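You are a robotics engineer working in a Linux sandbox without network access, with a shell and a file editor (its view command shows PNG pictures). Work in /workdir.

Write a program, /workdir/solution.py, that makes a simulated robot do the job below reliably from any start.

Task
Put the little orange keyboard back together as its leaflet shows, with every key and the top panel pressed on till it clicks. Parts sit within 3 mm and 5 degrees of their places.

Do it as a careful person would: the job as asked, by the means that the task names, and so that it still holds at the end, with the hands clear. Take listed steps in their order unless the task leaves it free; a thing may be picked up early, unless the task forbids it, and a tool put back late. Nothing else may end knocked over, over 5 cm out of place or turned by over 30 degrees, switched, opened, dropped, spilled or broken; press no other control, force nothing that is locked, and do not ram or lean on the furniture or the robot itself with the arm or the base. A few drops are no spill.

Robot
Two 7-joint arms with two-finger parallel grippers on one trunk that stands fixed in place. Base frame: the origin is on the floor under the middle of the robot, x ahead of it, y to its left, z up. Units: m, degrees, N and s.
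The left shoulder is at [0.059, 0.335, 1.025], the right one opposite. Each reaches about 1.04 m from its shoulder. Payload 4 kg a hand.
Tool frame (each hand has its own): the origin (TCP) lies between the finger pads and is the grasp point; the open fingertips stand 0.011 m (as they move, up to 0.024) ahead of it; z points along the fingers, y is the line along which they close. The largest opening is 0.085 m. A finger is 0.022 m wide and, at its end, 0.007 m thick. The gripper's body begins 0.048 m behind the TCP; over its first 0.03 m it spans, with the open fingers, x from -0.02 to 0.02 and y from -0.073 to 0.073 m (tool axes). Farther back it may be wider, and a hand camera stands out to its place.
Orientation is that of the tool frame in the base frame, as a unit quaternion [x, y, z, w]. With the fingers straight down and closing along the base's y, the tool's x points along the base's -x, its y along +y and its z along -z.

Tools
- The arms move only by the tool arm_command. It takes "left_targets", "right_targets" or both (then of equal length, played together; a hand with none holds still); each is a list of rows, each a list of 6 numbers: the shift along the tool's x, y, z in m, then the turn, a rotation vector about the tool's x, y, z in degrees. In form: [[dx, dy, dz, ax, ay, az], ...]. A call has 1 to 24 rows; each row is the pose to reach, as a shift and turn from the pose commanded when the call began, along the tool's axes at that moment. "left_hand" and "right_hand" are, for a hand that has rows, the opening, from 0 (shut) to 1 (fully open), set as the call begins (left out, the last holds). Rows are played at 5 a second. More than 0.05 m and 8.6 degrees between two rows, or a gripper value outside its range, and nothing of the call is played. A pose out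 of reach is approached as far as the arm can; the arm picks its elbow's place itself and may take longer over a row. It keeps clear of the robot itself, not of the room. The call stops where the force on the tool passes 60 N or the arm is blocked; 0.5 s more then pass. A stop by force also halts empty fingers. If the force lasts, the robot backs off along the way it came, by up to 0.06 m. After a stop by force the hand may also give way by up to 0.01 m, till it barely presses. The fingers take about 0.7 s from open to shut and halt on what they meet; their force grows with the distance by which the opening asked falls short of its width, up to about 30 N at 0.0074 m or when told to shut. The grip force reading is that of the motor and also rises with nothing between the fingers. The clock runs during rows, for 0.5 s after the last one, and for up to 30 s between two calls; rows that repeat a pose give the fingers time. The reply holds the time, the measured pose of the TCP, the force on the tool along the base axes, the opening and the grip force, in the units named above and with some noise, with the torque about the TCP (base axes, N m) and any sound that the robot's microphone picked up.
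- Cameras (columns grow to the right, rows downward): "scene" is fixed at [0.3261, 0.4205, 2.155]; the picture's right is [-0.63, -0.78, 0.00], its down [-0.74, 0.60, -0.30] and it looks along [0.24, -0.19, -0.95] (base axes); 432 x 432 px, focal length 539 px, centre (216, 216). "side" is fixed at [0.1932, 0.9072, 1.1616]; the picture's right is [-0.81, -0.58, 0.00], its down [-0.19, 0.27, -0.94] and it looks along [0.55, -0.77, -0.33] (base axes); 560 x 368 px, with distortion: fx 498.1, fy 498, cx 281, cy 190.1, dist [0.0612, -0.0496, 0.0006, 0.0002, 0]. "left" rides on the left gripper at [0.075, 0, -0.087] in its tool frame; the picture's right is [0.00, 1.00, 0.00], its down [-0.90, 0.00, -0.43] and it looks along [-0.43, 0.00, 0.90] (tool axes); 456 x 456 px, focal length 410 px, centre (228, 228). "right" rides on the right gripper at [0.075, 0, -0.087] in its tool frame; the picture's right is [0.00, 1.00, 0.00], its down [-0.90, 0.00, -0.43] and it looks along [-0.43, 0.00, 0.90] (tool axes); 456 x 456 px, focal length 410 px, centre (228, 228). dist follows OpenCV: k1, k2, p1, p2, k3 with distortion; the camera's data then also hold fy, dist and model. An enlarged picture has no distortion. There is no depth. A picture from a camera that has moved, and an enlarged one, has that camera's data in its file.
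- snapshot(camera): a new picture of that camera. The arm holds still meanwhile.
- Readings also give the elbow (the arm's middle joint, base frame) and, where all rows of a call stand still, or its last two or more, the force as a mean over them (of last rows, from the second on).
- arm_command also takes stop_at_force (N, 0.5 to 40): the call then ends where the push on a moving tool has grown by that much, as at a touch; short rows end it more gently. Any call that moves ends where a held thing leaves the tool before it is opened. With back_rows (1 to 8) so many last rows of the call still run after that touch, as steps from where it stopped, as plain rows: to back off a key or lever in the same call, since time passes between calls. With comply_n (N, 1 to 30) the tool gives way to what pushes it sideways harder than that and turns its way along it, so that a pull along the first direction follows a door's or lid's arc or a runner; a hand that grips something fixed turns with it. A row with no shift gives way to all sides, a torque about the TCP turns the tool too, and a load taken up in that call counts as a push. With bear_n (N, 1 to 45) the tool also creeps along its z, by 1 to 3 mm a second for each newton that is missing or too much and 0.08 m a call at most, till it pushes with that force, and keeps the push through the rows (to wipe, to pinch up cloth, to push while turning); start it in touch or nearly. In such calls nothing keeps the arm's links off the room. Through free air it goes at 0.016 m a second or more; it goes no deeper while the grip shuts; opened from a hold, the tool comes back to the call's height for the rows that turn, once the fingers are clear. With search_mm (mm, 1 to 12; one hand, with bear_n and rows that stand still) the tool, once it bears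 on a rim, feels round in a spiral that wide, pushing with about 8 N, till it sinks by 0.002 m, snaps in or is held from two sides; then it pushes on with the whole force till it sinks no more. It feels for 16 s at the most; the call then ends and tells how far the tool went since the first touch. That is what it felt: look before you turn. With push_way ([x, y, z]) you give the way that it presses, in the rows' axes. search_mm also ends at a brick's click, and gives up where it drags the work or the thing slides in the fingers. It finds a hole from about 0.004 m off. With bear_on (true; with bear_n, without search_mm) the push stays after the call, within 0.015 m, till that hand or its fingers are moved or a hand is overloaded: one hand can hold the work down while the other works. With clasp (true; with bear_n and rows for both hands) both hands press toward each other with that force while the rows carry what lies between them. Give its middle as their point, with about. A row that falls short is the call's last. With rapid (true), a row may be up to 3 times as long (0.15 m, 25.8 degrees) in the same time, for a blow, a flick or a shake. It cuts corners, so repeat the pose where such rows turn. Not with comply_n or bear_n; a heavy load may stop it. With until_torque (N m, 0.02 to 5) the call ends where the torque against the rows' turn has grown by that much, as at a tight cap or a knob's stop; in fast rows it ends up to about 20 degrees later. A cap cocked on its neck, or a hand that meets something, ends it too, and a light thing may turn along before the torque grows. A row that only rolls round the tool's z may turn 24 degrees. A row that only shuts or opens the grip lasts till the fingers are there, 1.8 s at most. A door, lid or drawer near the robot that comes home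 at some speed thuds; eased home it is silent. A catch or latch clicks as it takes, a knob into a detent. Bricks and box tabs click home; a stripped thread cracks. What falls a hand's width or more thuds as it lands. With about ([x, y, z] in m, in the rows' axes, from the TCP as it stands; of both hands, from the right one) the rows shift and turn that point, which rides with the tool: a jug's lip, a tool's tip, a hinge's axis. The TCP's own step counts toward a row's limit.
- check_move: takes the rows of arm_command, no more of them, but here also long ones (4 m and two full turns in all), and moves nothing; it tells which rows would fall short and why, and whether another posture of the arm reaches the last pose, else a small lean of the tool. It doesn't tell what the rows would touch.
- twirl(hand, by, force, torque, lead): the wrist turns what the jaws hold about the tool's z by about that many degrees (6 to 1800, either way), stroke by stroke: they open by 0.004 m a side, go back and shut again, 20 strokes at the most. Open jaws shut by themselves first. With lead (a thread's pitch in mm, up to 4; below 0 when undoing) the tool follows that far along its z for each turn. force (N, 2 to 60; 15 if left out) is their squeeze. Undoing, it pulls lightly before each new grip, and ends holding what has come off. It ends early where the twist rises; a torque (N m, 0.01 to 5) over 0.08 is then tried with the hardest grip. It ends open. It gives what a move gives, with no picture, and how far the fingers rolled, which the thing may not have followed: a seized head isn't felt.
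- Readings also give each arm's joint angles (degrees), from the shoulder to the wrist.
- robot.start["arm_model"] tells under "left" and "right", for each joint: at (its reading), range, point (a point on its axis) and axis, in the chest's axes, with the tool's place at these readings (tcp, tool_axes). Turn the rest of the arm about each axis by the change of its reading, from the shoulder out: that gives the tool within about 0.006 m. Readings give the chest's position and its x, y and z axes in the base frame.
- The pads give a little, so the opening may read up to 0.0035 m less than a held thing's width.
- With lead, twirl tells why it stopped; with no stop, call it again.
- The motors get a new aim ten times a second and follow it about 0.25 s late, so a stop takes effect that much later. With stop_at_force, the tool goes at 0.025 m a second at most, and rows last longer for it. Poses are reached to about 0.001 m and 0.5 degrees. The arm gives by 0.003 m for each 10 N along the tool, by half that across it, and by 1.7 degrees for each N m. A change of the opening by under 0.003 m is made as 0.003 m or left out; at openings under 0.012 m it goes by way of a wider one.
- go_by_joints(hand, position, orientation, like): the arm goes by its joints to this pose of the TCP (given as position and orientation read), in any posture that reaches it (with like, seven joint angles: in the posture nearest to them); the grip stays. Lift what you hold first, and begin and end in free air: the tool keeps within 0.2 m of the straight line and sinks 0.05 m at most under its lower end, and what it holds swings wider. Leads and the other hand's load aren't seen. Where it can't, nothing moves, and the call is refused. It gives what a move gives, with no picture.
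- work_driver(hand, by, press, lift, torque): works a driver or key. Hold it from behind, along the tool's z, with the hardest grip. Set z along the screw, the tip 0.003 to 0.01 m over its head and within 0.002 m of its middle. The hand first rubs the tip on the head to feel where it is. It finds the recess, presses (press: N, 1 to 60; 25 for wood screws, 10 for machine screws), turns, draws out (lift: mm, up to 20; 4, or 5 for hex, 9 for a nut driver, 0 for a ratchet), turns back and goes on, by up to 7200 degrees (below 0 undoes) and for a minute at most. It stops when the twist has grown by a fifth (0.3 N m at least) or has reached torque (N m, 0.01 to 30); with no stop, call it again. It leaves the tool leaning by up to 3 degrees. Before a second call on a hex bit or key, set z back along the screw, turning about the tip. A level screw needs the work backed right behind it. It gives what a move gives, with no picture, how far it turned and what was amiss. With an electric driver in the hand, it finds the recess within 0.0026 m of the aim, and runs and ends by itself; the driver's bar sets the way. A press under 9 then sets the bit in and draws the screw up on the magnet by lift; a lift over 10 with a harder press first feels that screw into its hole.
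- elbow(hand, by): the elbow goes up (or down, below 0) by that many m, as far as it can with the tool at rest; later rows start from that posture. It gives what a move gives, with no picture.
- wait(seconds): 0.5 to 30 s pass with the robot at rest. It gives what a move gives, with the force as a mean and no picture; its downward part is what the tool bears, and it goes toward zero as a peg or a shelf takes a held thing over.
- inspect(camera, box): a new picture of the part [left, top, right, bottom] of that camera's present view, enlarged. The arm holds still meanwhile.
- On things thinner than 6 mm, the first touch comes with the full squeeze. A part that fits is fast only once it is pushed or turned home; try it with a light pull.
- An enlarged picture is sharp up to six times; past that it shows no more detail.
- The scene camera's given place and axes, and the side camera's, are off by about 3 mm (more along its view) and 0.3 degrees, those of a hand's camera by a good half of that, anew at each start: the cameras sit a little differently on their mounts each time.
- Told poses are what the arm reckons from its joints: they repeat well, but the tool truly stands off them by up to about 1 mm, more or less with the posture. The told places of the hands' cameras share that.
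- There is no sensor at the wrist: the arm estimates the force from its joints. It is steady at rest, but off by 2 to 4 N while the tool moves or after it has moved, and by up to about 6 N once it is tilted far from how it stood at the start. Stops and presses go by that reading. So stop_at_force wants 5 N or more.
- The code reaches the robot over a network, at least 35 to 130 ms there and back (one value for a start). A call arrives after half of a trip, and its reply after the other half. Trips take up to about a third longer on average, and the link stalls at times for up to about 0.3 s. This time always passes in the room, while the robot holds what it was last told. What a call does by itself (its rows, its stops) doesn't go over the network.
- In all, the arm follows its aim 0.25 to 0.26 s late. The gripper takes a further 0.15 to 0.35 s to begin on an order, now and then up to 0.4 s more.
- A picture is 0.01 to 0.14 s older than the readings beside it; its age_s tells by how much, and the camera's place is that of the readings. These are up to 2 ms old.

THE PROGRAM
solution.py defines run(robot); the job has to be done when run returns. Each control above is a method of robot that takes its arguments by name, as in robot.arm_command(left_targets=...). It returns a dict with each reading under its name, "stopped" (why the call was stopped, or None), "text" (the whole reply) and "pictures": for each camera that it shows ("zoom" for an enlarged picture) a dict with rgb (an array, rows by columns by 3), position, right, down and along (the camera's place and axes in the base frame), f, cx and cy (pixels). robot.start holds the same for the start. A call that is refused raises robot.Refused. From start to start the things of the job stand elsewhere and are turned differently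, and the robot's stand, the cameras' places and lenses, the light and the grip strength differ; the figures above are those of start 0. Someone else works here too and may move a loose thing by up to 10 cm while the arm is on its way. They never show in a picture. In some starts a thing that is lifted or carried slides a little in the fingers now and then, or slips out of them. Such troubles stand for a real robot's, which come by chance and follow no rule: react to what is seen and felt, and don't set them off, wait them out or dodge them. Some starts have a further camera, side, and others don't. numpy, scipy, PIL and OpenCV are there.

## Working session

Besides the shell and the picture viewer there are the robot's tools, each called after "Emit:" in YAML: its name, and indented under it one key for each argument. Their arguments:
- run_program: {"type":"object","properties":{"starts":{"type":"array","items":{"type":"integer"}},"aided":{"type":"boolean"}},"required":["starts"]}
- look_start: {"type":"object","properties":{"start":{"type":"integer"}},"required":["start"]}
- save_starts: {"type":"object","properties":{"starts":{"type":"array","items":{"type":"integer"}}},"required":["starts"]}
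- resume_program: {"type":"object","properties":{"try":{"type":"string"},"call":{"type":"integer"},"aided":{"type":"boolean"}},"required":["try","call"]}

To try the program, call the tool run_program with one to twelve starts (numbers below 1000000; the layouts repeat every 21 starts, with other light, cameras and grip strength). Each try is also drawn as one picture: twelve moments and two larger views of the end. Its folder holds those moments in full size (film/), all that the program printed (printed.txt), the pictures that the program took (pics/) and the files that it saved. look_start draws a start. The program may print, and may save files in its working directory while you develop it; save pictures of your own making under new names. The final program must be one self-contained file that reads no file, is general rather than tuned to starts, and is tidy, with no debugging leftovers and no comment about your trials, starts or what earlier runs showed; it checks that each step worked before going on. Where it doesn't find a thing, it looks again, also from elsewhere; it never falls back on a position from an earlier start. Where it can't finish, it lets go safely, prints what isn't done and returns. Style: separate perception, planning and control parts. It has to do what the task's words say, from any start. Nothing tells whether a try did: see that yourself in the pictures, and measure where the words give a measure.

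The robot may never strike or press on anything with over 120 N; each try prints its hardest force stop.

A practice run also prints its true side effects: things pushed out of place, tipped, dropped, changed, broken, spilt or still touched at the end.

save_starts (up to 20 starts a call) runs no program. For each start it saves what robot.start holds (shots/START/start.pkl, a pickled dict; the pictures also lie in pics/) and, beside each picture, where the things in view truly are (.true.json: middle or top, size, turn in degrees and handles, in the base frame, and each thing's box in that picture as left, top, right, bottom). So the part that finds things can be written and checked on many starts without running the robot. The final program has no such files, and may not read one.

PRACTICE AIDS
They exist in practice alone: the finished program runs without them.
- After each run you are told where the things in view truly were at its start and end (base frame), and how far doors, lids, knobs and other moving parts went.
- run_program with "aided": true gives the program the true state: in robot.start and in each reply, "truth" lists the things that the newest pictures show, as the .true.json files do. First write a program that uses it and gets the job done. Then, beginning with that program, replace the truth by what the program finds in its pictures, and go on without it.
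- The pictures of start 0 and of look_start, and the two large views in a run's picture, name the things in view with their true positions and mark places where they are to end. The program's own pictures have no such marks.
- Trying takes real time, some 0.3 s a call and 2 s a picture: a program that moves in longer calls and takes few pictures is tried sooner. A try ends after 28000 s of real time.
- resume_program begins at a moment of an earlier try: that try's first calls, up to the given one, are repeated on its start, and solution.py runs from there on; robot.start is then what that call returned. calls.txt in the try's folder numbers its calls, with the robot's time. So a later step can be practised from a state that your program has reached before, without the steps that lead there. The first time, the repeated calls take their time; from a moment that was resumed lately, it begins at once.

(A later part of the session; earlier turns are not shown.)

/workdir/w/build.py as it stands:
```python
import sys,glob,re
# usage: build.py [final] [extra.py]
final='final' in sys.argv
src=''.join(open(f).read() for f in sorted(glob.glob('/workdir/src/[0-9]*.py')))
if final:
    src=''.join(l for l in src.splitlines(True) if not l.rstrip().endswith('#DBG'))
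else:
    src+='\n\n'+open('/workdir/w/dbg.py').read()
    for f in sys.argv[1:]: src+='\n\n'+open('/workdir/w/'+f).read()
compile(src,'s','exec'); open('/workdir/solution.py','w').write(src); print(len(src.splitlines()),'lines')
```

```bash
cd /workdir; cp -r src w/bak/src_p; python3 w/build.py final; grep -n 'DBG\|mmdeg\|log(' solution.py; python3 -m pyflakes solution.py 2>&1 | head; sed -n 1,345p solution.py
```

```text
2342 lines
590:    level = np.log(rgb / mat)
666:    return np.mean(np.minimum(np.log(inside / outside) / 0.3, 1))
python3.13: No module named pyflakes
"""Put the little keyboard together in the order of its leaflet.

The parts are found and measured with the hand cameras by fitting edge models to the pictures.
Each one is set on its pegs while the camera sees both part and case, and is then pressed home.

Parts of this file: geometry, the shapes of the things, perception, planning, control, the job.
Lengths are in metres and angles in degrees, except where a name or a comment says mm.
"""
import copy
import functools
import itertools

import cv2
import numpy as np
from scipy.optimize import least_squares
from scipy.spatial import ConvexHull
from scipy.spatial.transform import Rotation

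MM = 0.001
WORK_MIDDLE = np.array([0.75, 0.08])     # about the middle of the table in front of the robot
USUAL_TABLE_HEIGHTS = (0.74, 0.72, 0.76, 0.70, 0.78, 0.68, 0.80)


# ======================================================================================
# Geometry
# ======================================================================================

def turn(axis, degrees):
    """A turn about one axis, as a 4 x 4 pose."""
    pose = np.eye(4)
    pose[:3, :3] = Rotation.from_euler(axis, degrees, degrees=True).as_matrix()
    return pose


def shift(x=0.0, y=0.0, z=0.0):
    pose = np.eye(4)
    pose[:3, 3] = x, y, z
    return pose


def frame(position, axes):
    """The pose that has this origin and, as nearly as can be, these three axes."""
    pose = shift(*position)
    pose[:3, :3] = Rotation.from_matrix(np.transpose(axes)).as_matrix()
    return pose


def twist(step):
    """The pose for a shift and a rotation vector in radians."""
    pose = shift(*step[:3])
    pose[:3, :3] = Rotation.from_rotvec(step[3:]).as_matrix()
    return pose


def untwist(pose):
    return np.r_[pose[:3, 3], Rotation.from_matrix(pose[:3, :3]).as_rotvec()]


def inverse(pose):
    result = np.eye(4)
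    result[:3, :3] = pose[:3, :3].T
    result[:3, 3] = -pose[:3, :3].T @ pose[:3, 3]
    return result


def apply(pose, points):
    return np.asarray(points, float) @ pose[:3, :3].T + pose[:3, 3]


def flat(x, y, z, yaw):
    return shift(x, y, z) @ turn("z", yaw)


def yaw_of(pose):
    return float(np.degrees(np.arctan2(pose[1, 0], pose[0, 0])))


def roll_of(pose):
    return float(np.degrees(np.arctan2(pose[2, 1], pose[2, 2])))


def pitch_of(pose):
    return float(np.degrees(-np.arcsin(pose[2, 0])))


def hinge(y, z, degrees):
    """A turn about a line along x."""
    return shift(0, y, z) @ turn("x", degrees) @ shift(0, -y, -z)


def raised(pose, by):
    return shift(0, 0, by) @ pose


def wrap(degrees):
    return (degrees + 180.0) % 360.0 - 180.0


def apart(one, other):
    """The distance and the angle between two poses."""
    step = untwist(inverse(one) @ other)
    return np.linalg.norm(step[:3]), np.degrees(np.linalg.norm(step[3:]))


def close(one, other, distance, angle):
    return bool(np.all(np.less(apart(one, other), (distance, angle))))


def blend(start, end, share):
    """The pose a share of the way from start to end."""
    return start @ twist(untwist(inverse(start) @ end) * share)


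def along_lines(pairs):
    """Points at most 4 mm apart on the lines between pairs of points."""
    return np.vstack([np.linspace(a, b, int(np.linalg.norm(np.subtract(a, b)) / (4 * MM)) + 2) for a, b in pairs])


# ======================================================================================
# The shapes of the things, in mm. Own axes: x to the keyboard's back, y to its left, z up,
# with the origin under the middle.
# ======================================================================================

def rectangle(x0, x1, y0, y1, z):
    return [(x0, y0, z), (x1, y0, z), (x1, y1, z), (x0, y1, z)]


def block(x0, x1, y0, y1, z0, z1):
    return rectangle(x0, x1, y0, y1, z0) + rectangle(x0, x1, y0, y1, z1)


def circle(x, y, z, radius, corners=8):
    angles = np.arange(corners) * 2 * np.pi / corners
    reach = radius * (1 + 1 / np.cos(np.pi / corners)) / 2
    return [(x + reach * np.cos(a), y + reach * np.sin(a), z) for a in angles]


def loop(points):
    return list(zip(points, points[1:] + points[:1]))


class Shape:
    """Convex solids, which hide what is behind them, and the edges that show in a picture.

    patches are the outlines of what shows from above in the thing's own colour.
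    all_round is the same thing with the edges that it takes to know it in any attitude.
    """

    def __init__(self, kind, solids, edges, colour, patches, spacing):
        self.kind, self.colour, self.all_round = kind, colour, self
        self.patches = [np.array(patch, float) * MM for patch in patches]
        self.solids = [np.array(solid, float) * MM for solid in solids]
        self.faces = [np.unique(ConvexHull(solid).equations.round(7), axis=0) for solid in self.solids]
        points, tangents, numbers = [], [], []
        for number, (start, end) in enumerate(np.array(edges, float).reshape(-1, 2, 3)):
            length = np.linalg.norm(end - start)
            count = max(1, int(round(length / spacing)), min(4, int(length / 2.5)))
            margin = min(1.2 / length, 0.25)
            for share in margin + (np.arange(count) + 0.5) / count * (1 - 2 * margin):
                points.append((start + share * (end - start)) * MM)
                tangents.append((end - start) / length)
                numbers.append(number)
        self.points, self.tangents, self.numbers = np.array(points), np.array(tangents), np.array(numbers)

    @property
    def is_key(self):
        return self.colour in ("white", "black")

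    @property
    def low(self):
        return np.vstack(self.solids).min(0)

    @property
    def high(self):
        return np.vstack(self.solids).max(0)

    def corners(self, pose):
        return apply(pose, block(*np.stack([self.low, self.high], axis=1).ravel()))

    def lowest(self, pose):
        """The height of the shape's lowest point at a pose."""
        return apply(pose, np.vstack([*self.solids, np.zeros(3)]))[:, 2].min()

    def outside(self, points):
        """About how far each point lies outside of the shape; below zero within it."""
        return np.min([(points @ faces[:, :3].T + faces[:, 3]).max(1) for faces in self.faces], axis=0)

    def attitude(self, roll=0):
        """The pose that lays the shape's length along x, with its middle at the origin, and rolls it."""
        return turn("x", roll) @ turn("z", 90 * (self.high[1] > self.high[0])) @ shift(*-(self.low + self.high) / 2)

    def moved(self, pose):
        shape = copy.copy(self)
        shape.solids = [apply(pose, solid) for solid in self.solids]
        shape.patches = [apply(pose, patch) for patch in self.patches]
        shape.faces = [faces @ inverse(pose) for faces in self.faces]
        shape.points, shape.tangents = apply(pose, self.points), self.tangents @ pose[:3, :3].T
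        return shape

    def joined(self, part):
        shape = copy.copy(self)
        shape.solids, shape.faces = self.solids + part.solids, self.faces + part.faces
        shape.points, shape.tangents = np.vstack([self.points, part.points]), np.vstack([self.tangents, part.tangents])
        shape.numbers, shape.all_round = np.r_[self.numbers, part.numbers + self.numbers.max() + 1], shape
        return shape


KEY_PITCH = 23.6
WHITE_Y = [(3.5 - n) * KEY_PITCH for n in range(8)]
BLACK_Y = [(3.0 - n) * KEY_PITCH for n in (0, 1, 3, 4, 5)]
BED_Z = 20.0        # the keys sit on this level of the case
PEG_Z = 29.5        # the tops of their pegs
DECK_Z = 37.0       # the top panel sits on this level


def white_key(kind, left_notch, right_notch):
    half, narrow, shoulder = 11.1, 5.2, -25.0
    left, right = (narrow if left_notch else half), (-narrow if right_notch else -half)
    plan = [(-70, -half)] + [(shoulder, -half), (shoulder, right)] * right_notch + [(70, right), (70, left)]
    plan += [(shoulder, left), (shoulder, half)] * left_notch + [(-70, half)]
    top, base = ([(x, y, z) for x, y in plan] for z in (16, 0))
    solids = [block(-70, shoulder, -half, half, 0, 16), block(-70, 70, right, left, 0, 16)]
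    shape = Shape(kind, solids, loop(top), "white", [top], spacing=2.0)
    holes = [edge for x in (-48, 59) for edge in loop(rectangle(x - 3.3, x + 3.3, -2.3, 2.3, 0))]
    shape.all_round = Shape(kind, solids, loop(top) + loop(base) + [*zip(top, base)] + holes, "white", [top], 3.0)
    return shape


def black_key():
    top, waist = rectangle(-40.9, 25, -3.95, 3.95, 26.2), rectangle(-46.3, 25, -5.35, 5.35, 15.8)
    body, tail = block(-46.3, 46.3, -5.35, 5.35, 0.7, 15.8), rectangle(25, 46.3, -5.35, 5.35, 15.8)
    edges = loop(top) + loop(tail)[:3] + loop(body[:4]) + loop(waist)[:1] + loop(waist)[2:]
    shape = Shape("black key", [body, top + waist], edges, "black", [body[4:]], spacing=2.5)
    edges += [*zip(body[:4], body[4:]), *zip(top, waist)]
    shape.all_round = Shape("black key", [body, top + waist], edges, "black", [body[4:]], spacing=3.0)
    return shape


def contact_board():
    """Its x runs along it; it is the same from both ends."""
    domes = [circle(x, 0, 6.6, 4.55) + circle(x, 0, 10.5, 3.1) for x in np.arange(-6, 7) * 13.73]
    plate, strip = block(-92.3, 92.3, -16, 16, 0, 1.5), block(-90.2, 90.2, -6.5, 6.5, 0, 6.6)
    upper, lower = (loop(circle(-70.2, -11.3, z, 2.6)) + loop(circle(70.2, 11.3, z, 2.6)) for z in (1.5, 0))
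    edges = loop(plate[4:]) + loop(strip[4:]) + upper + [edge for dome in domes for edge in loop(dome[8:])]
    shape = Shape("board", [plate, strip] + domes, edges, "grey", [strip[4:]], spacing=4.0)
    shape.all_round = Shape("board", [plate, strip] + domes, edges + loop(plate[:4]) + lower, "grey", [strip[4:]], 4.0)
    return shape


def top_panel():
    buttons = [block(-3.9, 15.9, y - 10.7, y + 10.7, 16.5, 18) for y in (-23.2, -51.2, -79.2)]
    body = block(-27.8, 27.8, -110, 110, 1.3, 16.5)
    edges = loop(body[4:]) + loop(body[:4])
    for button in buttons:
        edges += loop(button[4:])
    return Shape("panel", [body] + buttons, edges, "orange", [body[4:]], spacing=4.0)


def keyboard_case():
    inner, outer, kink = 96.5, 110.0, 35.0
    solids = [block(-92.5, 92.5, -outer, outer, 0, 9), block(56.5, 92.5, -inner, inner, 0, DECK_Z),
              block(29.5, 56.5, -inner, inner, 0, BED_Z), block(-82.5, -19, -inner, inner, 0, BED_Z),
              block(-92.5, -87.5, -inner, inner, 0, BED_Z)]
    across = [(92.5, DECK_Z), (56.5, DECK_Z), (56.5, BED_Z), (29.5, BED_Z), (29.5, 9), (-19, BED_Z),
              (-72, BED_Z), (-80.5, BED_Z), (-92.5, BED_Z), (-92.5, 0)]
    edges = [((x, -inner, z), (x, inner, z)) for x, z in across]
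    profile = [(-92.5, 23), (kink, DECK_Z), (92.5, DECK_Z)]
    for side in (-1, 1):
        walls = (side * inner, side * outer)
        solids.append([(x, y, z) for x, z in profile + [(92.5, 0), (-92.5, 0)] for y in walls])
        for y in walls:
            line = [(x, y, z) for x, z in profile]
            edges += zip(line, line[1:])
        edges += [((x0, walls[0], BED_Z), (x1, walls[0], BED_Z)) for x0, x1 in ((-82.5, -19), (29.5, 56.5))]
        post = circle(74.5, side * 80, DECK_Z, 4) + circle(74.5, side * 80, 47, 2.65)
        solids.append(post)
        edges += loop(post[:8]) + loop(post[8:])
    pegs = [(-63.5, y) for y in WHITE_Y] + [(-26.5, y) for y in BLACK_Y] + [(43.5, y) for y in WHITE_Y + BLACK_Y]
    for x, y in pegs:
        tip = rectangle(x - 2, x + 2, y - 0.8, y + 0.8, PEG_Z)
        solids.append(block(x - 3, x + 3, y - 2, y + 2, BED_Z, 26.5) + tip)
        edges += loop(tip) + loop(rectangle(x - 3, x + 3, y - 2, y + 2, 26.5))
    frame = [rectangle(56.5, 92.5, -outer, outer, 32), rectangle(-92.5, -87, -outer, outer, 32)]
    frame += [rectangle(-92.5, 92.5, side * inner, side * outer, 32) for side in (-1, 1)]
    return Shape("case", solids, edges, "orange", frame, spacing=5.0)


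SHAPES = {shape.kind: shape for shape in (
    keyboard_case(), top_panel(), white_key("C key", False, True), white_key("D key", True, True),
    white_key("E key", True, False), white_key("end key", False, False), contact_board(), black_key())}
WHITE_KEYS = ("C key", "D key", "E key", "end key")


def white_places(*numbers):
    return [flat(-15.5 * MM, WHITE_Y[n] * MM, BED_Z * MM, 0) for n in numbers]


# The steps of the leaflet: a kind of part, and its places in the case.
LEAFLET = [
    ("board", [flat(5.2 * MM, 0, 9 * MM, 90)]),
    ("black key", [flat(8 * MM, y * MM, BED_Z * MM, 0) for y in BLACK_Y]),
    ("C key", white_places(0, 3)),
    ("D key", white_places(1, 4, 5)),
    ("E key", white_places(2, 6)),
    ("end key", white_places(7)),
    ("panel", [flat(64.5 * MM, 0, DECK_Z * MM, 0)]),
]

PAD_HALF = 0.011        # half a finger's width
PAD_THICK = 0.007
WIDEST = 0.085
WRIST_BACK = 0.3095     # from the TCP back to the wrist
CAMERA_MOUNT = shift(0.075, 0, -0.087) @ turn("y", -25.42) @ turn("z", 90)


def fingertip(opening):
    """How far the fingertips stand ahead of the TCP; they swing on links."""
    return np.sqrt(0.057 ** 2 - ((opening - 0.011) / 2) ** 2) - 0.0328


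def finger_solids(opening):
    """The fingers and their links in the tool frame, as the corners of convex solids."""
    tip, inner = fingertip(opening), opening / 2
    one = [block(-PAD_HALF, PAD_HALF, inner, inner + PAD_THICK, tip - 0.038, tip),
           block(-0.008, 0.008, inner + 0.006, inner + 0.014, tip - 0.045, tip - 0.0065),
           rectangle(-0.014, 0.014, inner + 0.002, inner + 0.042, tip - 0.042)
           + rectangle(-0.02, 0.02, 0.008, 0.07, -0.06)]
    return [np.array(solid) * (1, side, 1) for solid in one for side in (-1, 1)]


def finger_pads(opening):
    """The edges of the two pads that a hand's camera sees, in the tool frame."""
    tip, inner, half = fingertip(opening) / MM, opening / MM / 2, 10.9
    solids, edges = [], []
    for side in (-1, 1):
        face, seam, back = side * (inner + 0.05), side * (inner + 1.55), side * (inner + 6.67)
        solids.append(block(-9, 9, face + side, back - side, tip - 30, tip - 6))
        edges += [((x, y, tip - 6), (x, y, tip - 33)) for x, y in ((half, seam), (half, back), (-half, face))]
        edges += [((half, seam, z), (half, back, z)) for z in (tip - 3.4, tip - 37.45)]
        edges.append(((8, face, tip), (-8, face, tip)))
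    return Shape("pads", solids, edges, "grey", [], spacing=2.0)

# ======================================================================================
# Perception
# ======================================================================================
```

```bash
cd /workdir; sed -n 345,840p solution.py
```

```text
# ======================================================================================

class View:
    """A picture of a hand camera, with the camera's pose and the pixels that the fingers hide."""

    def __init__(self, picture, tool, mount, opening):
        self.tool, self.pose, self.opening = tool, tool @ mount, opening
        self.rgb = picture["rgb"].astype(np.float32)
        self.f = float(picture["f"])
        self.centre = np.array([picture["cx"], picture["cy"]]) - 0.5
        if picture.get("dist") is not None:
            lens = np.array([[self.f, 0, self.centre[0]], [0, picture["fy"], self.centre[1]], [0, 0, 1]])
            square = lens.copy()
            square[1, 1] = self.f
            self.rgb = cv2.undistort(self.rgb, lens, np.array(picture["dist"], float), None, square)
        self.smooth = cv2.GaussianBlur(self.rgb, (0, 0), 0.6)
        hidden = np.zeros(self.rgb.shape[:2], np.uint8)
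        for solid in finger_solids(opening):
            pixels = self.project(apply(tool, solid))
            cv2.fillConvexPoly(hidden, cv2.convexHull(pixels.round().astype(np.int32)), 1)
        margin = 2 * int(self.f * 0.01) + 1
        self.free = 1 - cv2.dilate(hidden, cv2.getStructuringElement(cv2.MORPH_ELLIPSE, (margin, margin)))

    def project(self, points):
        local = apply(inverse(self.pose), points)
        return self.centre + self.f * local[..., :2] / np.maximum(local[..., 2:], 1e-3)

    def on_level(self, pixels, z):
        """Where the rays through these pixels meet a level plane."""
        slopes = (np.asarray(pixels, float) - self.centre) / self.f
        rays = np.concatenate([slopes, np.ones_like(slopes[..., :1])], axis=-1) @ self.pose[:3, :3].T
        return self.pose[:3, 3] + rays * (z - self.pose[2, 3]) / np.minimum(rays[..., 2:], -1e-3)

    def shows(self, pixels, border=3):
        height, width = self.free.shape
        x, y = np.moveaxis(np.round(pixels).astype(int), -1, 0)
        inside = (x >= border) & (y >= border) & (x < width - border) & (y < height - border)
        return inside & (self.free[y.clip(0, height - 1), x.clip(0, width - 1)] > 0)


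def sample(image, pixels):
    pixels = pixels.astype(np.float32)
    return cv2.remap(image, pixels[..., 0], pixels[..., 1], cv2.INTER_LINEAR, borderMode=cv2.BORDER_REPLICATE)


def hidden_by(points, eye, bodies):
    """Which of the points lie behind one of the bodies, given as (shape, pose), seen from the eye."""
    hidden = np.zeros(len(points), bool)
    for shape, pose in bodies:
        ends, start = apply(inverse(pose), points), apply(inverse(pose), eye)
        for faces in shape.faces:
            at_eye = faces[:, :3] @ start + faces[:, 3] + 0.1 * MM
            at_end = ends @ faces[:, :3].T + faces[:, 3] + 0.1 * MM
            share = at_eye / np.where(at_eye == at_end, 1e-12, at_eye - at_end)
            enters = np.where((at_eye > 0) & (at_end <= 0), share, 0).max(1)
            leaves = np.where((at_eye <= 0) & (at_end > 0), share, 1).min(1)
            hidden |= (enters < leaves) & ~((at_eye > 0) & (at_end > 0)).any(1)
    return hidden


class Edges:
    """Points on the edges of a shape, as far as a view shows them; others are bodies that may hide them."""

    STEP = 0.5      # pixels between the samples across an edge

    def __init__(self, view, shape, pose, others=()):
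        self.view = view
        keep = view.shows(view.project(apply(pose, shape.points)))
        self.share_in_view = keep.mean()
        keep[keep] = ~hidden_by(apply(pose, shape.points[keep]), view.pose[:3, 3], [(shape, pose), *others])
        self.points, self.tangents = shape.points[keep], shape.tangents[keep]
        self.counts = np.bincount(shape.numbers[keep])[shape.numbers[keep]]     # of the points on each one's edge

    def lay(self, pose):
        """The points' pixels, and the directions along and across their edges there."""
        pixels = self.view.project(apply(pose, self.points))
        along = self.view.project(apply(pose, self.points + 1e-4 * self.tangents)) - pixels
        along /= np.linalg.norm(along, axis=1, keepdims=True) + 1e-12
        return pixels, along, np.stack([-along[:, 1], along[:, 0]], axis=1)

    def slopes(self, pose):
        """By how many pixels a twist of the shape moves each point across its edge."""
        across, to_camera = self.lay(pose)[2], inverse(self.view.pose) @ pose
        local = apply(to_camera, self.points)
        slope = np.column_stack([across, -(across * local[:, :2]).sum(1) / local[:, 2]]) * self.view.f / local[:, 2:]
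        slope = slope @ to_camera[:3, :3]
        return np.hstack([slope, np.cross(self.points, slope)])

    def contrast(self, pose, offsets):
        """The colour change per pixel, relative to the brightness, on a line across each point."""
        pixels, along, across = self.lay(pose)
        offsets = np.r_[offsets[0] - self.STEP, offsets, offsets[-1] + self.STEP]
        line = pixels[:, None] + offsets[None, :, None] * across[:, None]
        colours = sum(sample(self.view.smooth, line + side * along[:, None]) for side in (-1.5, 0, 1.5)) / 3
        change = np.linalg.norm(colours[:, 2:] - colours[:, :-2], axis=2) / (2 * self.STEP)
        return change / (cv2.GaussianBlur(colours[:, 1:-1].mean(2), (49, 1), 8) + 60)


class EdgeModel:
    """The edges of a shape in one view or in several."""

    def __init__(self, views, shape, pose, others):
        every = [Edges(view, shape, pose, others) for view in views]
        self.share_in_view = max(edges.share_in_view for edges in every)
        self.counts = np.concatenate([edges.counts for edges in every])
        self.shown = [edges for edges in every if len(edges.points)]

    def slopes(self, pose):
        return np.vstack([edges.slopes(pose) for edges in self.shown])

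    def contrast(self, pose, reach):
        offsets = np.arange(-reach, reach + Edges.STEP / 2, Edges.STEP)
        return np.vstack([edges.contrast(pose, offsets) for edges in self.shown]), offsets

    def search(self, pose, spans, most=4):
        """The best distinct poses on a grid of twists; spans gives the half range of each of the six."""
        slopes = self.slopes(pose)
        effect = np.sqrt((slopes ** 2).max(0)) * spans
        cell = 1.5
        while np.prod(2 * np.ceil(effect / cell) + 1) > 30000:
            cell *= 1.15
        counts = np.ceil(effect / cell)
        steps = [np.linspace(-span, span, 2 * int(count) + 1) for span, count in zip(spans, counts)]
        grid = np.stack(np.meshgrid(*steps, indexing="ij"), axis=-1).reshape(-1, 6)
        reach = int(min(effect.sum(), 80)) + 2
        contrast, _ = self.contrast(pose, reach)
        strength = cv2.GaussianBlur((contrast / (contrast + 0.08)).astype(np.float32), (0, 1), cell)
        weights = self.counts ** -0.3
        scores = np.zeros(len(grid))
        for row, slope, weight in zip(strength, slopes, weights):
            scores += weight * row.take(((grid @ slope + reach) / Edges.STEP + 0.5).astype(int), mode="clip")
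        poses, enough = [], 0.8 * scores.max()
        while len(poses) < most and scores.max() >= enough:
            best = grid[scores.argmax()]
            poses.append(pose @ twist(best))
            moments = slopes.T @ (slopes * weights[:, None]) / weights.sum()
            scores[(((grid - best) @ moments) * (grid - best)).sum(1) < (1.5 * cell) ** 2] = -1
        return poses

    def measure(self, pose, reach):
        """How far from each point the picture's edge lies, and how clear it is."""
        contrast, offsets = self.contrast(pose, reach + 1)
        middle = contrast[:, 1:-1]
        peaks = (middle >= contrast[:, :-2]) & (middle > contrast[:, 2:])
        best = (peaks * np.sqrt(middle) * np.exp(-0.5 * (offsets[1:-1] / reach) ** 2)).argmax(1)
        rows = np.arange(len(best))
        before, top, after = (contrast[rows, best + n] for n in range(3))
        fine = 0.5 * (after - before) / np.maximum(2 * top - before - after, 1e-6)
        clear = peaks[rows, best] * np.clip((top - 0.02) / 0.06, 0, 1)
        return offsets[best + 1] + Edges.STEP * fine.clip(-1, 1), clear


class Thing:
    """A shape at a pose.

    support is the share of its visible edges that the pictures bore out, and evidence the weight of
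    those edges less that of the others.
    """

    def __init__(self, shape, pose, support=0.0, share_in_view=0.0, evidence=0.0):
        self.shape, self.kind, self.pose = shape, shape.kind, pose
        self.support, self.share_in_view, self.evidence = support, share_in_view, evidence

    def covers(self, point):
        local = apply(inverse(self.pose), point)[:2]
        return bool(np.all((local > self.shape.low[:2]) & (local < self.shape.high[:2])))


def bodies(things):
    return [(thing.shape, thing.pose) for thing in things]


def clearance(points, things):
    """How far the points stay from the things, up to 2 cm; below zero if they reach into one."""
    least = 0.02
    for thing in things:
        local = apply(inverse(thing.pose), points)
        near = local[np.all((local > thing.shape.low - 0.02) & (local < thing.shape.high + 0.02), axis=1)]
        least = thing.shape.outside(near).min(initial=least)
    return least


def per_axis(x, y, z, roll, pitch, yaw):
    """Six tolerances, given in mm and degrees, as a twist."""
    return np.r_[np.array([x, y, z]) * MM, np.radians([roll, pitch, yaw])]


def refine(views, shape, pose, guess, spread, others):
    """Draw a shape's edges onto those of the pictures, starting from a pose, held lightly to the guess."""
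    model = EdgeModel(views, shape, pose, others)
    if len(model.counts) < 12:
        return Thing(shape, pose)
    stiffness = np.diag(1 / spread ** 2)
    per_mm = MM * views[0].f / np.linalg.norm(pose[:3, 3] - views[0].pose[:3, 3])
    widest, narrowest = max(3.0, 1.3 * per_mm), max(1.2, 0.5 * per_mm)
    for reach in np.geomspace(widest, narrowest, 6).tolist() + [narrowest]:
        (offsets, clear), slopes = model.measure(pose, reach), model.slopes(pose)
        weights = clear / (1 + (offsets / (0.4 * reach)) ** 2) / 1.2 ** 2
        normal = slopes.T @ (slopes * weights[:, None]) + stiffness
        pull = slopes.T @ (weights * offsets) - stiffness @ untwist(inverse(guess) @ pose)
        pose = pose @ twist(np.linalg.solve(normal, pull))
    offsets, clear = model.measure(pose, 1.25 * narrowest)
    weights = model.counts ** -0.6
    support = np.average(np.minimum(2 * clear, 1) * (np.abs(offsets) < narrowest), weights=weights)
    return Thing(shape, pose, support, model.share_in_view, (2 * support - 1) * weights.sum())


def fit_pose(views, shape, guess, spread, spans=None, others=(), axes=np.eye(4)):
    """Fit the edges of a shape to some views, and give the thing that was seen.

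    spread tells how far the pose is likely to be from the guess and spans how far to search,
    both along the axes, which are given in the thing's own; others are bodies that may hide it.
    """
    about_axes, guess = shape.moved(inverse(axes)), guess @ axes
    starts = [guess]
    if spans is not None:
        model = EdgeModel(views, about_axes, guess, others)
        starts = model.search(guess, spans) if len(model.counts) >= 12 else starts
    fits = [refine(views, about_axes, start, guess, spread, others) for start in starts]
    best = fits[np.argmax([fit.support - 0.01 * rank for rank, fit in enumerate(fits)])]
    return Thing(shape, best.pose @ inverse(axes), best.support, best.share_in_view, best.evidence)


def told_mount(picture, tool):
    """Where a camera sits on its hand, by the robot's own account."""
    return inverse(tool) @ frame(picture["position"], [picture["right"], picture["down"], picture["along"]])


def true_mount(picture, tool, opening):
    """Where a camera sits on its hand, judged by where the open finger pads show in a picture; or None."""
    view = View(picture, tool, told_mount(picture, tool), opening)
    view.free[:] = 1
    spread, spans = per_axis(5, 5, 5, 0.02, 0.02, 0.02), per_axis(7, 6, 10, 0, 0, 0)
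    pads = fit_pose([view], finger_pads(opening), tool, spread, spans)
    return inverse(pads.pose) @ view.pose if pads.support > 0.8 else None


def colour_masks(view, table_z):
    """The pixels of each colour of thing, and of the bare table, judged against the table's own colour."""
    rows, columns = np.indices(view.free.shape)
    ground = view.on_level(np.stack([columns, rows], axis=-1), table_z)
    rgb = cv2.GaussianBlur(view.rgb, (0, 0), 0.9) + 4
    greenish = (view.free > 0) & (rgb[..., 1] > np.maximum(rgb[..., 0], rgb[..., 2]) * 0.97)
    near = np.linalg.norm(ground[..., :2] - WORK_MIDDLE, axis=-1) < 0.6
    mat = np.median(rgb[greenish & near] if (greenish & near).sum() > 500 else rgb.reshape(-1, 3), axis=0)
    level = np.log(rgb / mat)
    red, blue, light = level[..., 0] - level[..., 1], level[..., 2] - level[..., 1], level.mean(2)
    bare = ((red < 0.07) & (blue > -0.15) & (np.abs(light + 0.2) < 0.65) & (view.free > 0)).astype(np.float32)
    light -= cv2.GaussianBlur(light * bare, (0, 0), 18) / (cv2.GaussianBlur(bare, (0, 0), 18) + 0.02)
    orange = (red > 0.45) & (blue < -0.1)
    white = (light > 0.33) & ~orange
    green = (red + blue < -0.22) & (red < -0.1) & (light > -0.9)
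    black = ((light < -0.6) | (red > 0.09)) & ~orange & ~green & (light < 0.55)
    return {"orange": orange, "white": white, "black": black, "grey": white | black,
            "bare": ~(orange | white | green | black)}


class Plan:
    """A view laid out flat on a level, as a map whose rows run along x and columns along y."""

    CELL = 2 * MM

    def __init__(self, view, z, fineness=1):
        middle = view.on_level(view.centre, z)[:2]
        corners = view.on_level(view.centre * [[0, 0], [0, 2], [2, 0], [2, 2]], z)[:, :2]
        corners = corners.clip(middle - 0.45, middle + 0.45)
        self.origin = corners.min(0)
        cells = np.moveaxis(np.indices((np.ptp(corners, axis=0) / self.CELL).astype(int) * fineness), 0, -1)
        cells = (cells + 0.5) / fineness - 0.5
        self.pixels = view.project(np.dstack([self.origin + cells * self.CELL, np.full(cells.shape[:2], z)]))
        self.seen = view.shows(self.pixels)

    def lay_out(self, mask):
        return sample(mask.astype(np.float32), self.pixels) * self.seen

    def fill(self, outline):
        mask = np.zeros(self.seen.shape, np.uint8)
        corners = (np.asarray(outline)[:, :2] - self.origin)[:, ::-1] / self.CELL
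        return cv2.fillPoly(mask, [(corners * 16).round().astype(np.int32)], 1, shift=4) > 0


@functools.lru_cache(maxsize=None)
def stencil(shape, yaw):
    """Weights that add up to 1 on the shape's colour patches and take off for that colour around them."""
    radius = int(max(np.linalg.norm(patch[:, :2], axis=1).max() for patch in shape.patches) / Plan.CELL) + 5
    fine = np.zeros((4 * (2 * radius + 1),) * 2, np.uint8)
    for patch in shape.patches:
        corners = apply(turn("z", yaw), patch)[:, 1::-1] / Plan.CELL * 4 + len(fine) / 2 - 0.5
        cv2.fillPoly(fine, [corners.round().astype(np.int32)], 1)
    rim = cv2.dilate(fine, cv2.getStructuringElement(cv2.MORPH_ELLIPSE, (29, 29))) - fine
    weights = fine / fine.sum() - 0.7 * rim / rim.sum()
    return 16 * cv2.resize(weights.astype(np.float32), None, fx=0.25, fy=0.25, interpolation=cv2.INTER_AREA)


def proposals(view, mask, shape, table_z, most=30):
    """Poses on the table at which the mask looks like the shape from above, the best first."""
    plan = Plan(view, table_z + shape.patches[0][0, 2])
    laid = plan.lay_out(mask)
    if laid.sum() < 50:
        return
    yaws = np.arange(-90, 90, 4)
    scores = np.array([cv2.filter2D(laid, -1, stencil(shape, yaw), borderType=cv2.BORDER_CONSTANT) for yaw in yaws])
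    best, best_yaw = scores.max(0), yaws[scores.argmax(0)]
    for _ in range(most):
        cell = np.unravel_index(best.argmax(), best.shape)
        if best[cell] < 0.36:
            return
        pose = flat(*(plan.origin + np.array(cell) * plan.CELL), table_z, best_yaw[cell])
        best[plan.fill(apply(pose, rectangle(-0.04, 0.04, -0.011, 0.011, 0)))] = 0
        yield pose


ON_TABLE = per_axis(10, 10, 1, 0.25, 0.25, 5)


def brightness_step(view, shape, pose):
    """The share of a white key's outline at which the picture is clearly brighter inside than outside."""
    pixels, _, outward = Edges(view, shape, pose).lay(pose)
    if len(pixels) == 0:
        return 0.0
    inside, outside = (sample(view.smooth, pixels[None] + side * outward).mean(2) + 20 for side in (-1.5, 1.5))
    return np.mean(np.minimum(np.log(inside / outside) / 0.3, 1))


def identify(view, shapes, guess, spans, trust=0.0):
    """The thing of one of these shapes, lying either way round near the guess, that fits the view best.

    The other way round than the guess, it has to fit better by the trust.
    """
    scored = []
    for shape in shapes:
        for about in (0, 180)[:1 if shape.kind in ("board", "end key") else 2]:
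            thing = fit_pose([view], shape, guess @ turn("z", about), ON_TABLE, spans)
            if shape.colour == "white":
                thing.support = (thing.support + 2 * brightness_step(view, shape, thing.pose)) / 3
            scored.append((thing.support - trust * (about > 0), thing))
    return max(scored, key=lambda entry: entry[0])[1]


def silhouette(view, shape, pose, margin=2):
    mask = np.zeros(view.free.shape, np.uint8)
    cv2.fillConvexPoly(mask, cv2.convexHull(view.project(shape.corners(pose)).round().astype(np.int32)), 1)
    return cv2.dilate(mask, np.ones((2 * margin + 1,) * 2, np.uint8)) > 0


def colour_share(view, mask, shape, pose):
    """How much of the shape's colour patches, as far as they are in view, the mask covers."""
    patches = np.zeros(view.free.shape, np.uint8)
    for patch in shape.patches:
        cv2.fillPoly(patches, [view.project(apply(pose, patch)).round().astype(np.int32)], 1)
    return (patches & view.free & mask).sum() / max((patches & view.free).sum(), 1)


def free_sides(view, bare, shape, pose, margin):
    """How many of the shape's four sides show bare table beside them."""
    low, high = shape.low - margin, shape.high + margin
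    count = 0
    for start, end in loop(rectangle(low[0], high[0], low[1], high[1], 0)):
        line = np.linspace(start, end, 14)[2:-2]
        pixels = view.project(apply(pose, [line, line + (0, 0, shape.high[2])]))
        count += (view.shows(pixels, 1) & (sample(bare.astype(np.float32), pixels) > 0.5)).any(0).mean() > 0.45
    return count


def detect(view, table_z, families, known=()):
    """The things that lie on the table in this view, apart from the known ones.

    families are lists of shapes that look alike.
    """
    masks = colour_masks(view, table_z)
    explained = np.zeros(view.free.shape, bool)
    for thing in known:
        explained |= silhouette(view, thing.shape, thing.pose)
    found = []
    for shapes in families:
        mask = masks[shapes[0].colour]
        spans = per_axis(24 if shapes[0].colour == "orange" else 14, 8, 0, 0, 0, 4)
        for guess in proposals(view, mask & ~explained, shapes[0], table_z):
            if (any(thing.covers(guess[:3, 3]) for thing in [*known, *found])
                    or free_sides(view, masks["bare"], shapes[0], guess, 9 * MM) < 2):
                continue
            thing = identify(view, shapes, guess, spans)
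            sides = free_sides(view, masks["bare"], thing.shape, thing.pose, 5 * MM)
            if (thing.support * thing.share_in_view > {4: 0.68, 3: 0.82, 2: 0.9}.get(sides, 1)
                    and colour_share(view, mask & ~explained, thing.shape, thing.pose) > 0.55):
                found.append(thing)
                explained |= silhouette(view, thing.shape, thing.pose)
    return found


class Stray(Thing):
    """A part that lies anyhow, or close upon others. It is known by all of its edges."""


def rolls(shape, step=45):
    return (0,) if shape.kind == "panel" else range(0, 360, step)


def level_axes(shape, pose):
    """Axes at a part's middle, given in its own: x along it and y level."""
    middle = inverse(shape.attitude())
    return middle @ turn("x", -roll_of(pose @ middle))


def unexplained_edges(view, z, known):
    """A plan of a level with the sharp edges that no known thing accounts for.

    Each cell holds the edge's strength times the cosine and the sine of twice its angle.
    """
    explained = np.zeros(view.free.shape, np.uint8)
    for thing in known:
        others = bodies(other for other in known if other is not thing)
        pixels, along, _ = Edges(view, thing.shape.all_round, thing.pose, others).lay(thing.pose)
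        dashes = np.stack([pixels - 2.5 * along, pixels + 2.5 * along], axis=1)
        cv2.polylines(explained, dashes.round().astype(np.int32), False, 1, 4)
    fine = Plan(view, z, 3)
    colours = sample(view.smooth, fine.pixels)
    change = np.gradient(colours, axis=1) - 1j * np.gradient(colours, axis=0)
    square = (change ** 2).sum(2) / (cv2.GaussianBlur(colours.mean(2), (0, 0), 4) + 60) ** 2
    contrast = np.sqrt(np.abs(square)) + 1e-6
    sharp = contrast - cv2.morphologyEx(contrast, cv2.MORPH_OPEN, np.ones((5, 5), np.uint8))
    field = square / contrast ** 2 * sharp / (sharp + 0.05) * fine.lay_out(1 - explained)
    field = cv2.GaussianBlur(np.dstack([field.real, field.imag]).astype(np.float32), (0, 0), 1.8)
    return cv2.resize(field, None, fx=1 / 3, fy=1 / 3, interpolation=cv2.INTER_AREA)


@functools.lru_cache(maxsize=None)
def edge_stencils(shape):
    """For each roll and yaw of a part: that pose, with its top at zero, and its edges as they show from above."""
    radius = int(np.linalg.norm(shape.high - shape.low) / 2 / Plan.CELL) + 2
    found = []
    for roll in rolls(shape, 45 if shape.colour == "black" else 90):
        laid = shape.moved(shape.attitude(roll))
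        keep = ~hidden_by(laid.points, np.array([0, 0, 0.3]), [(laid, np.eye(4))])
        keep &= (np.abs(laid.tangents[:, 2]) < 0.8) & (laid.points[:, 2] > laid.low[2] + 2 * MM)
        weights = np.bincount(laid.numbers[keep])[laid.numbers[keep]] ** -0.3
        for yaw in range(0, 360, 4):
            to_complex = np.array([1, 1j, 0]) * np.exp(1j * np.radians(yaw))
            cells = (laid.points[keep] @ to_complex / Plan.CELL + radius * (1 + 1j)).round()
            stencil = np.zeros((2 * radius + 1,) * 2, np.complex64)
            np.add.at(stencil, (cells.real.astype(int), cells.imag.astype(int)),
                      weights / weights.sum() * (laid.tangents[keep] @ to_complex) ** 2)
            found.append((flat(0, 0, -laid.high[2], yaw) @ shape.attitude(roll), (stencil.real, stencil.imag)))
    return found


def stray_guesses(view, shape, table_z, known, most=7):
    """Distinct poses at which a part would account for edges that are left over in a view."""
    peaks = []
    for z in table_z + np.array([14, 30, 46]) * MM:
        origin, field = Plan(view, z).origin, cv2.split(unexplained_edges(view, z, known))
        for pose, stencils in edge_stencils(shape):
            scores = sum(cv2.filter2D(layer, -1, weights, borderType=cv2.BORDER_CONSTANT)
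                         for layer, weights in zip(field, stencils))
            cell = np.unravel_index(scores.argmax(), scores.shape)
            peaks.append((scores[cell], shift(*(origin + np.array(cell) * Plan.CELL), z) @ pose))
    guesses, taken = [], []
    for _, pose in sorted(peaks, key=lambda peak: -peak[0]):
        ends = view.project(apply(pose @ inverse(shape.attitude()), [(-0.04, 0, 0), (0.04, 0, 0)]))
        if len(guesses) < most and all(np.abs(ends - other).max() > 9 for other in taken):
            guesses.append(pose)
            taken += [ends, ends[::-1]]
    return guesses


def find_stray(views, shape, table_z, known, likely=()):
    """A part of this shape that lies anyhow among the known things, as the views show it; or None.

    likely are poses that are worth a try.
    """
    def fit(guess):
        seen = fit_pose(views, shape, guess, per_axis(8, 6, 12, 15, 12, 4), per_axis(8, 5, 12, 0, 12, 3),
                        bodies(known), level_axes(shape, guess))
        points = apply(seen.pose, shape.points)
        gap = min(clearance(points, known), points[:, 2].min() - table_z) / MM
        seen.evidence -= len(views) * (8 * max(-gap - 2.5, 0) + 5 * (gap > 4))
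        if not shape.is_key and (seen.support < 0.85 or 50 < abs(roll_of(seen.pose)) < 125):
            seen.evidence = min(seen.evidence, seen.support)      # edge on, it would fit any straight line
        return seen

    for view in views:
        roughs = [fit(guess) for guess in [*likely, *stray_guesses(view, shape, table_z, known)]]
        fits = []
        for rough in sorted(roughs, key=lambda thing: -thing.evidence)[:3]:
            middle = rough.pose @ level_axes(shape, rough.pose)
            fits += [rough] + [fit(middle @ turn("z", about) @ shape.attitude(roll))
                               for about in (0, 180) for roll in rolls(shape)]
            best = max(fits, key=lambda thing: thing.evidence)
            if best.support > 0.85 and best.evidence > 12 * len(views):
                break
        if best.support > 0.78 and best.evidence > 10 * len(views):
            return Stray(shape, best.pose, best.support, best.share_in_view, best.evidence)
    return None


class Ground:
```

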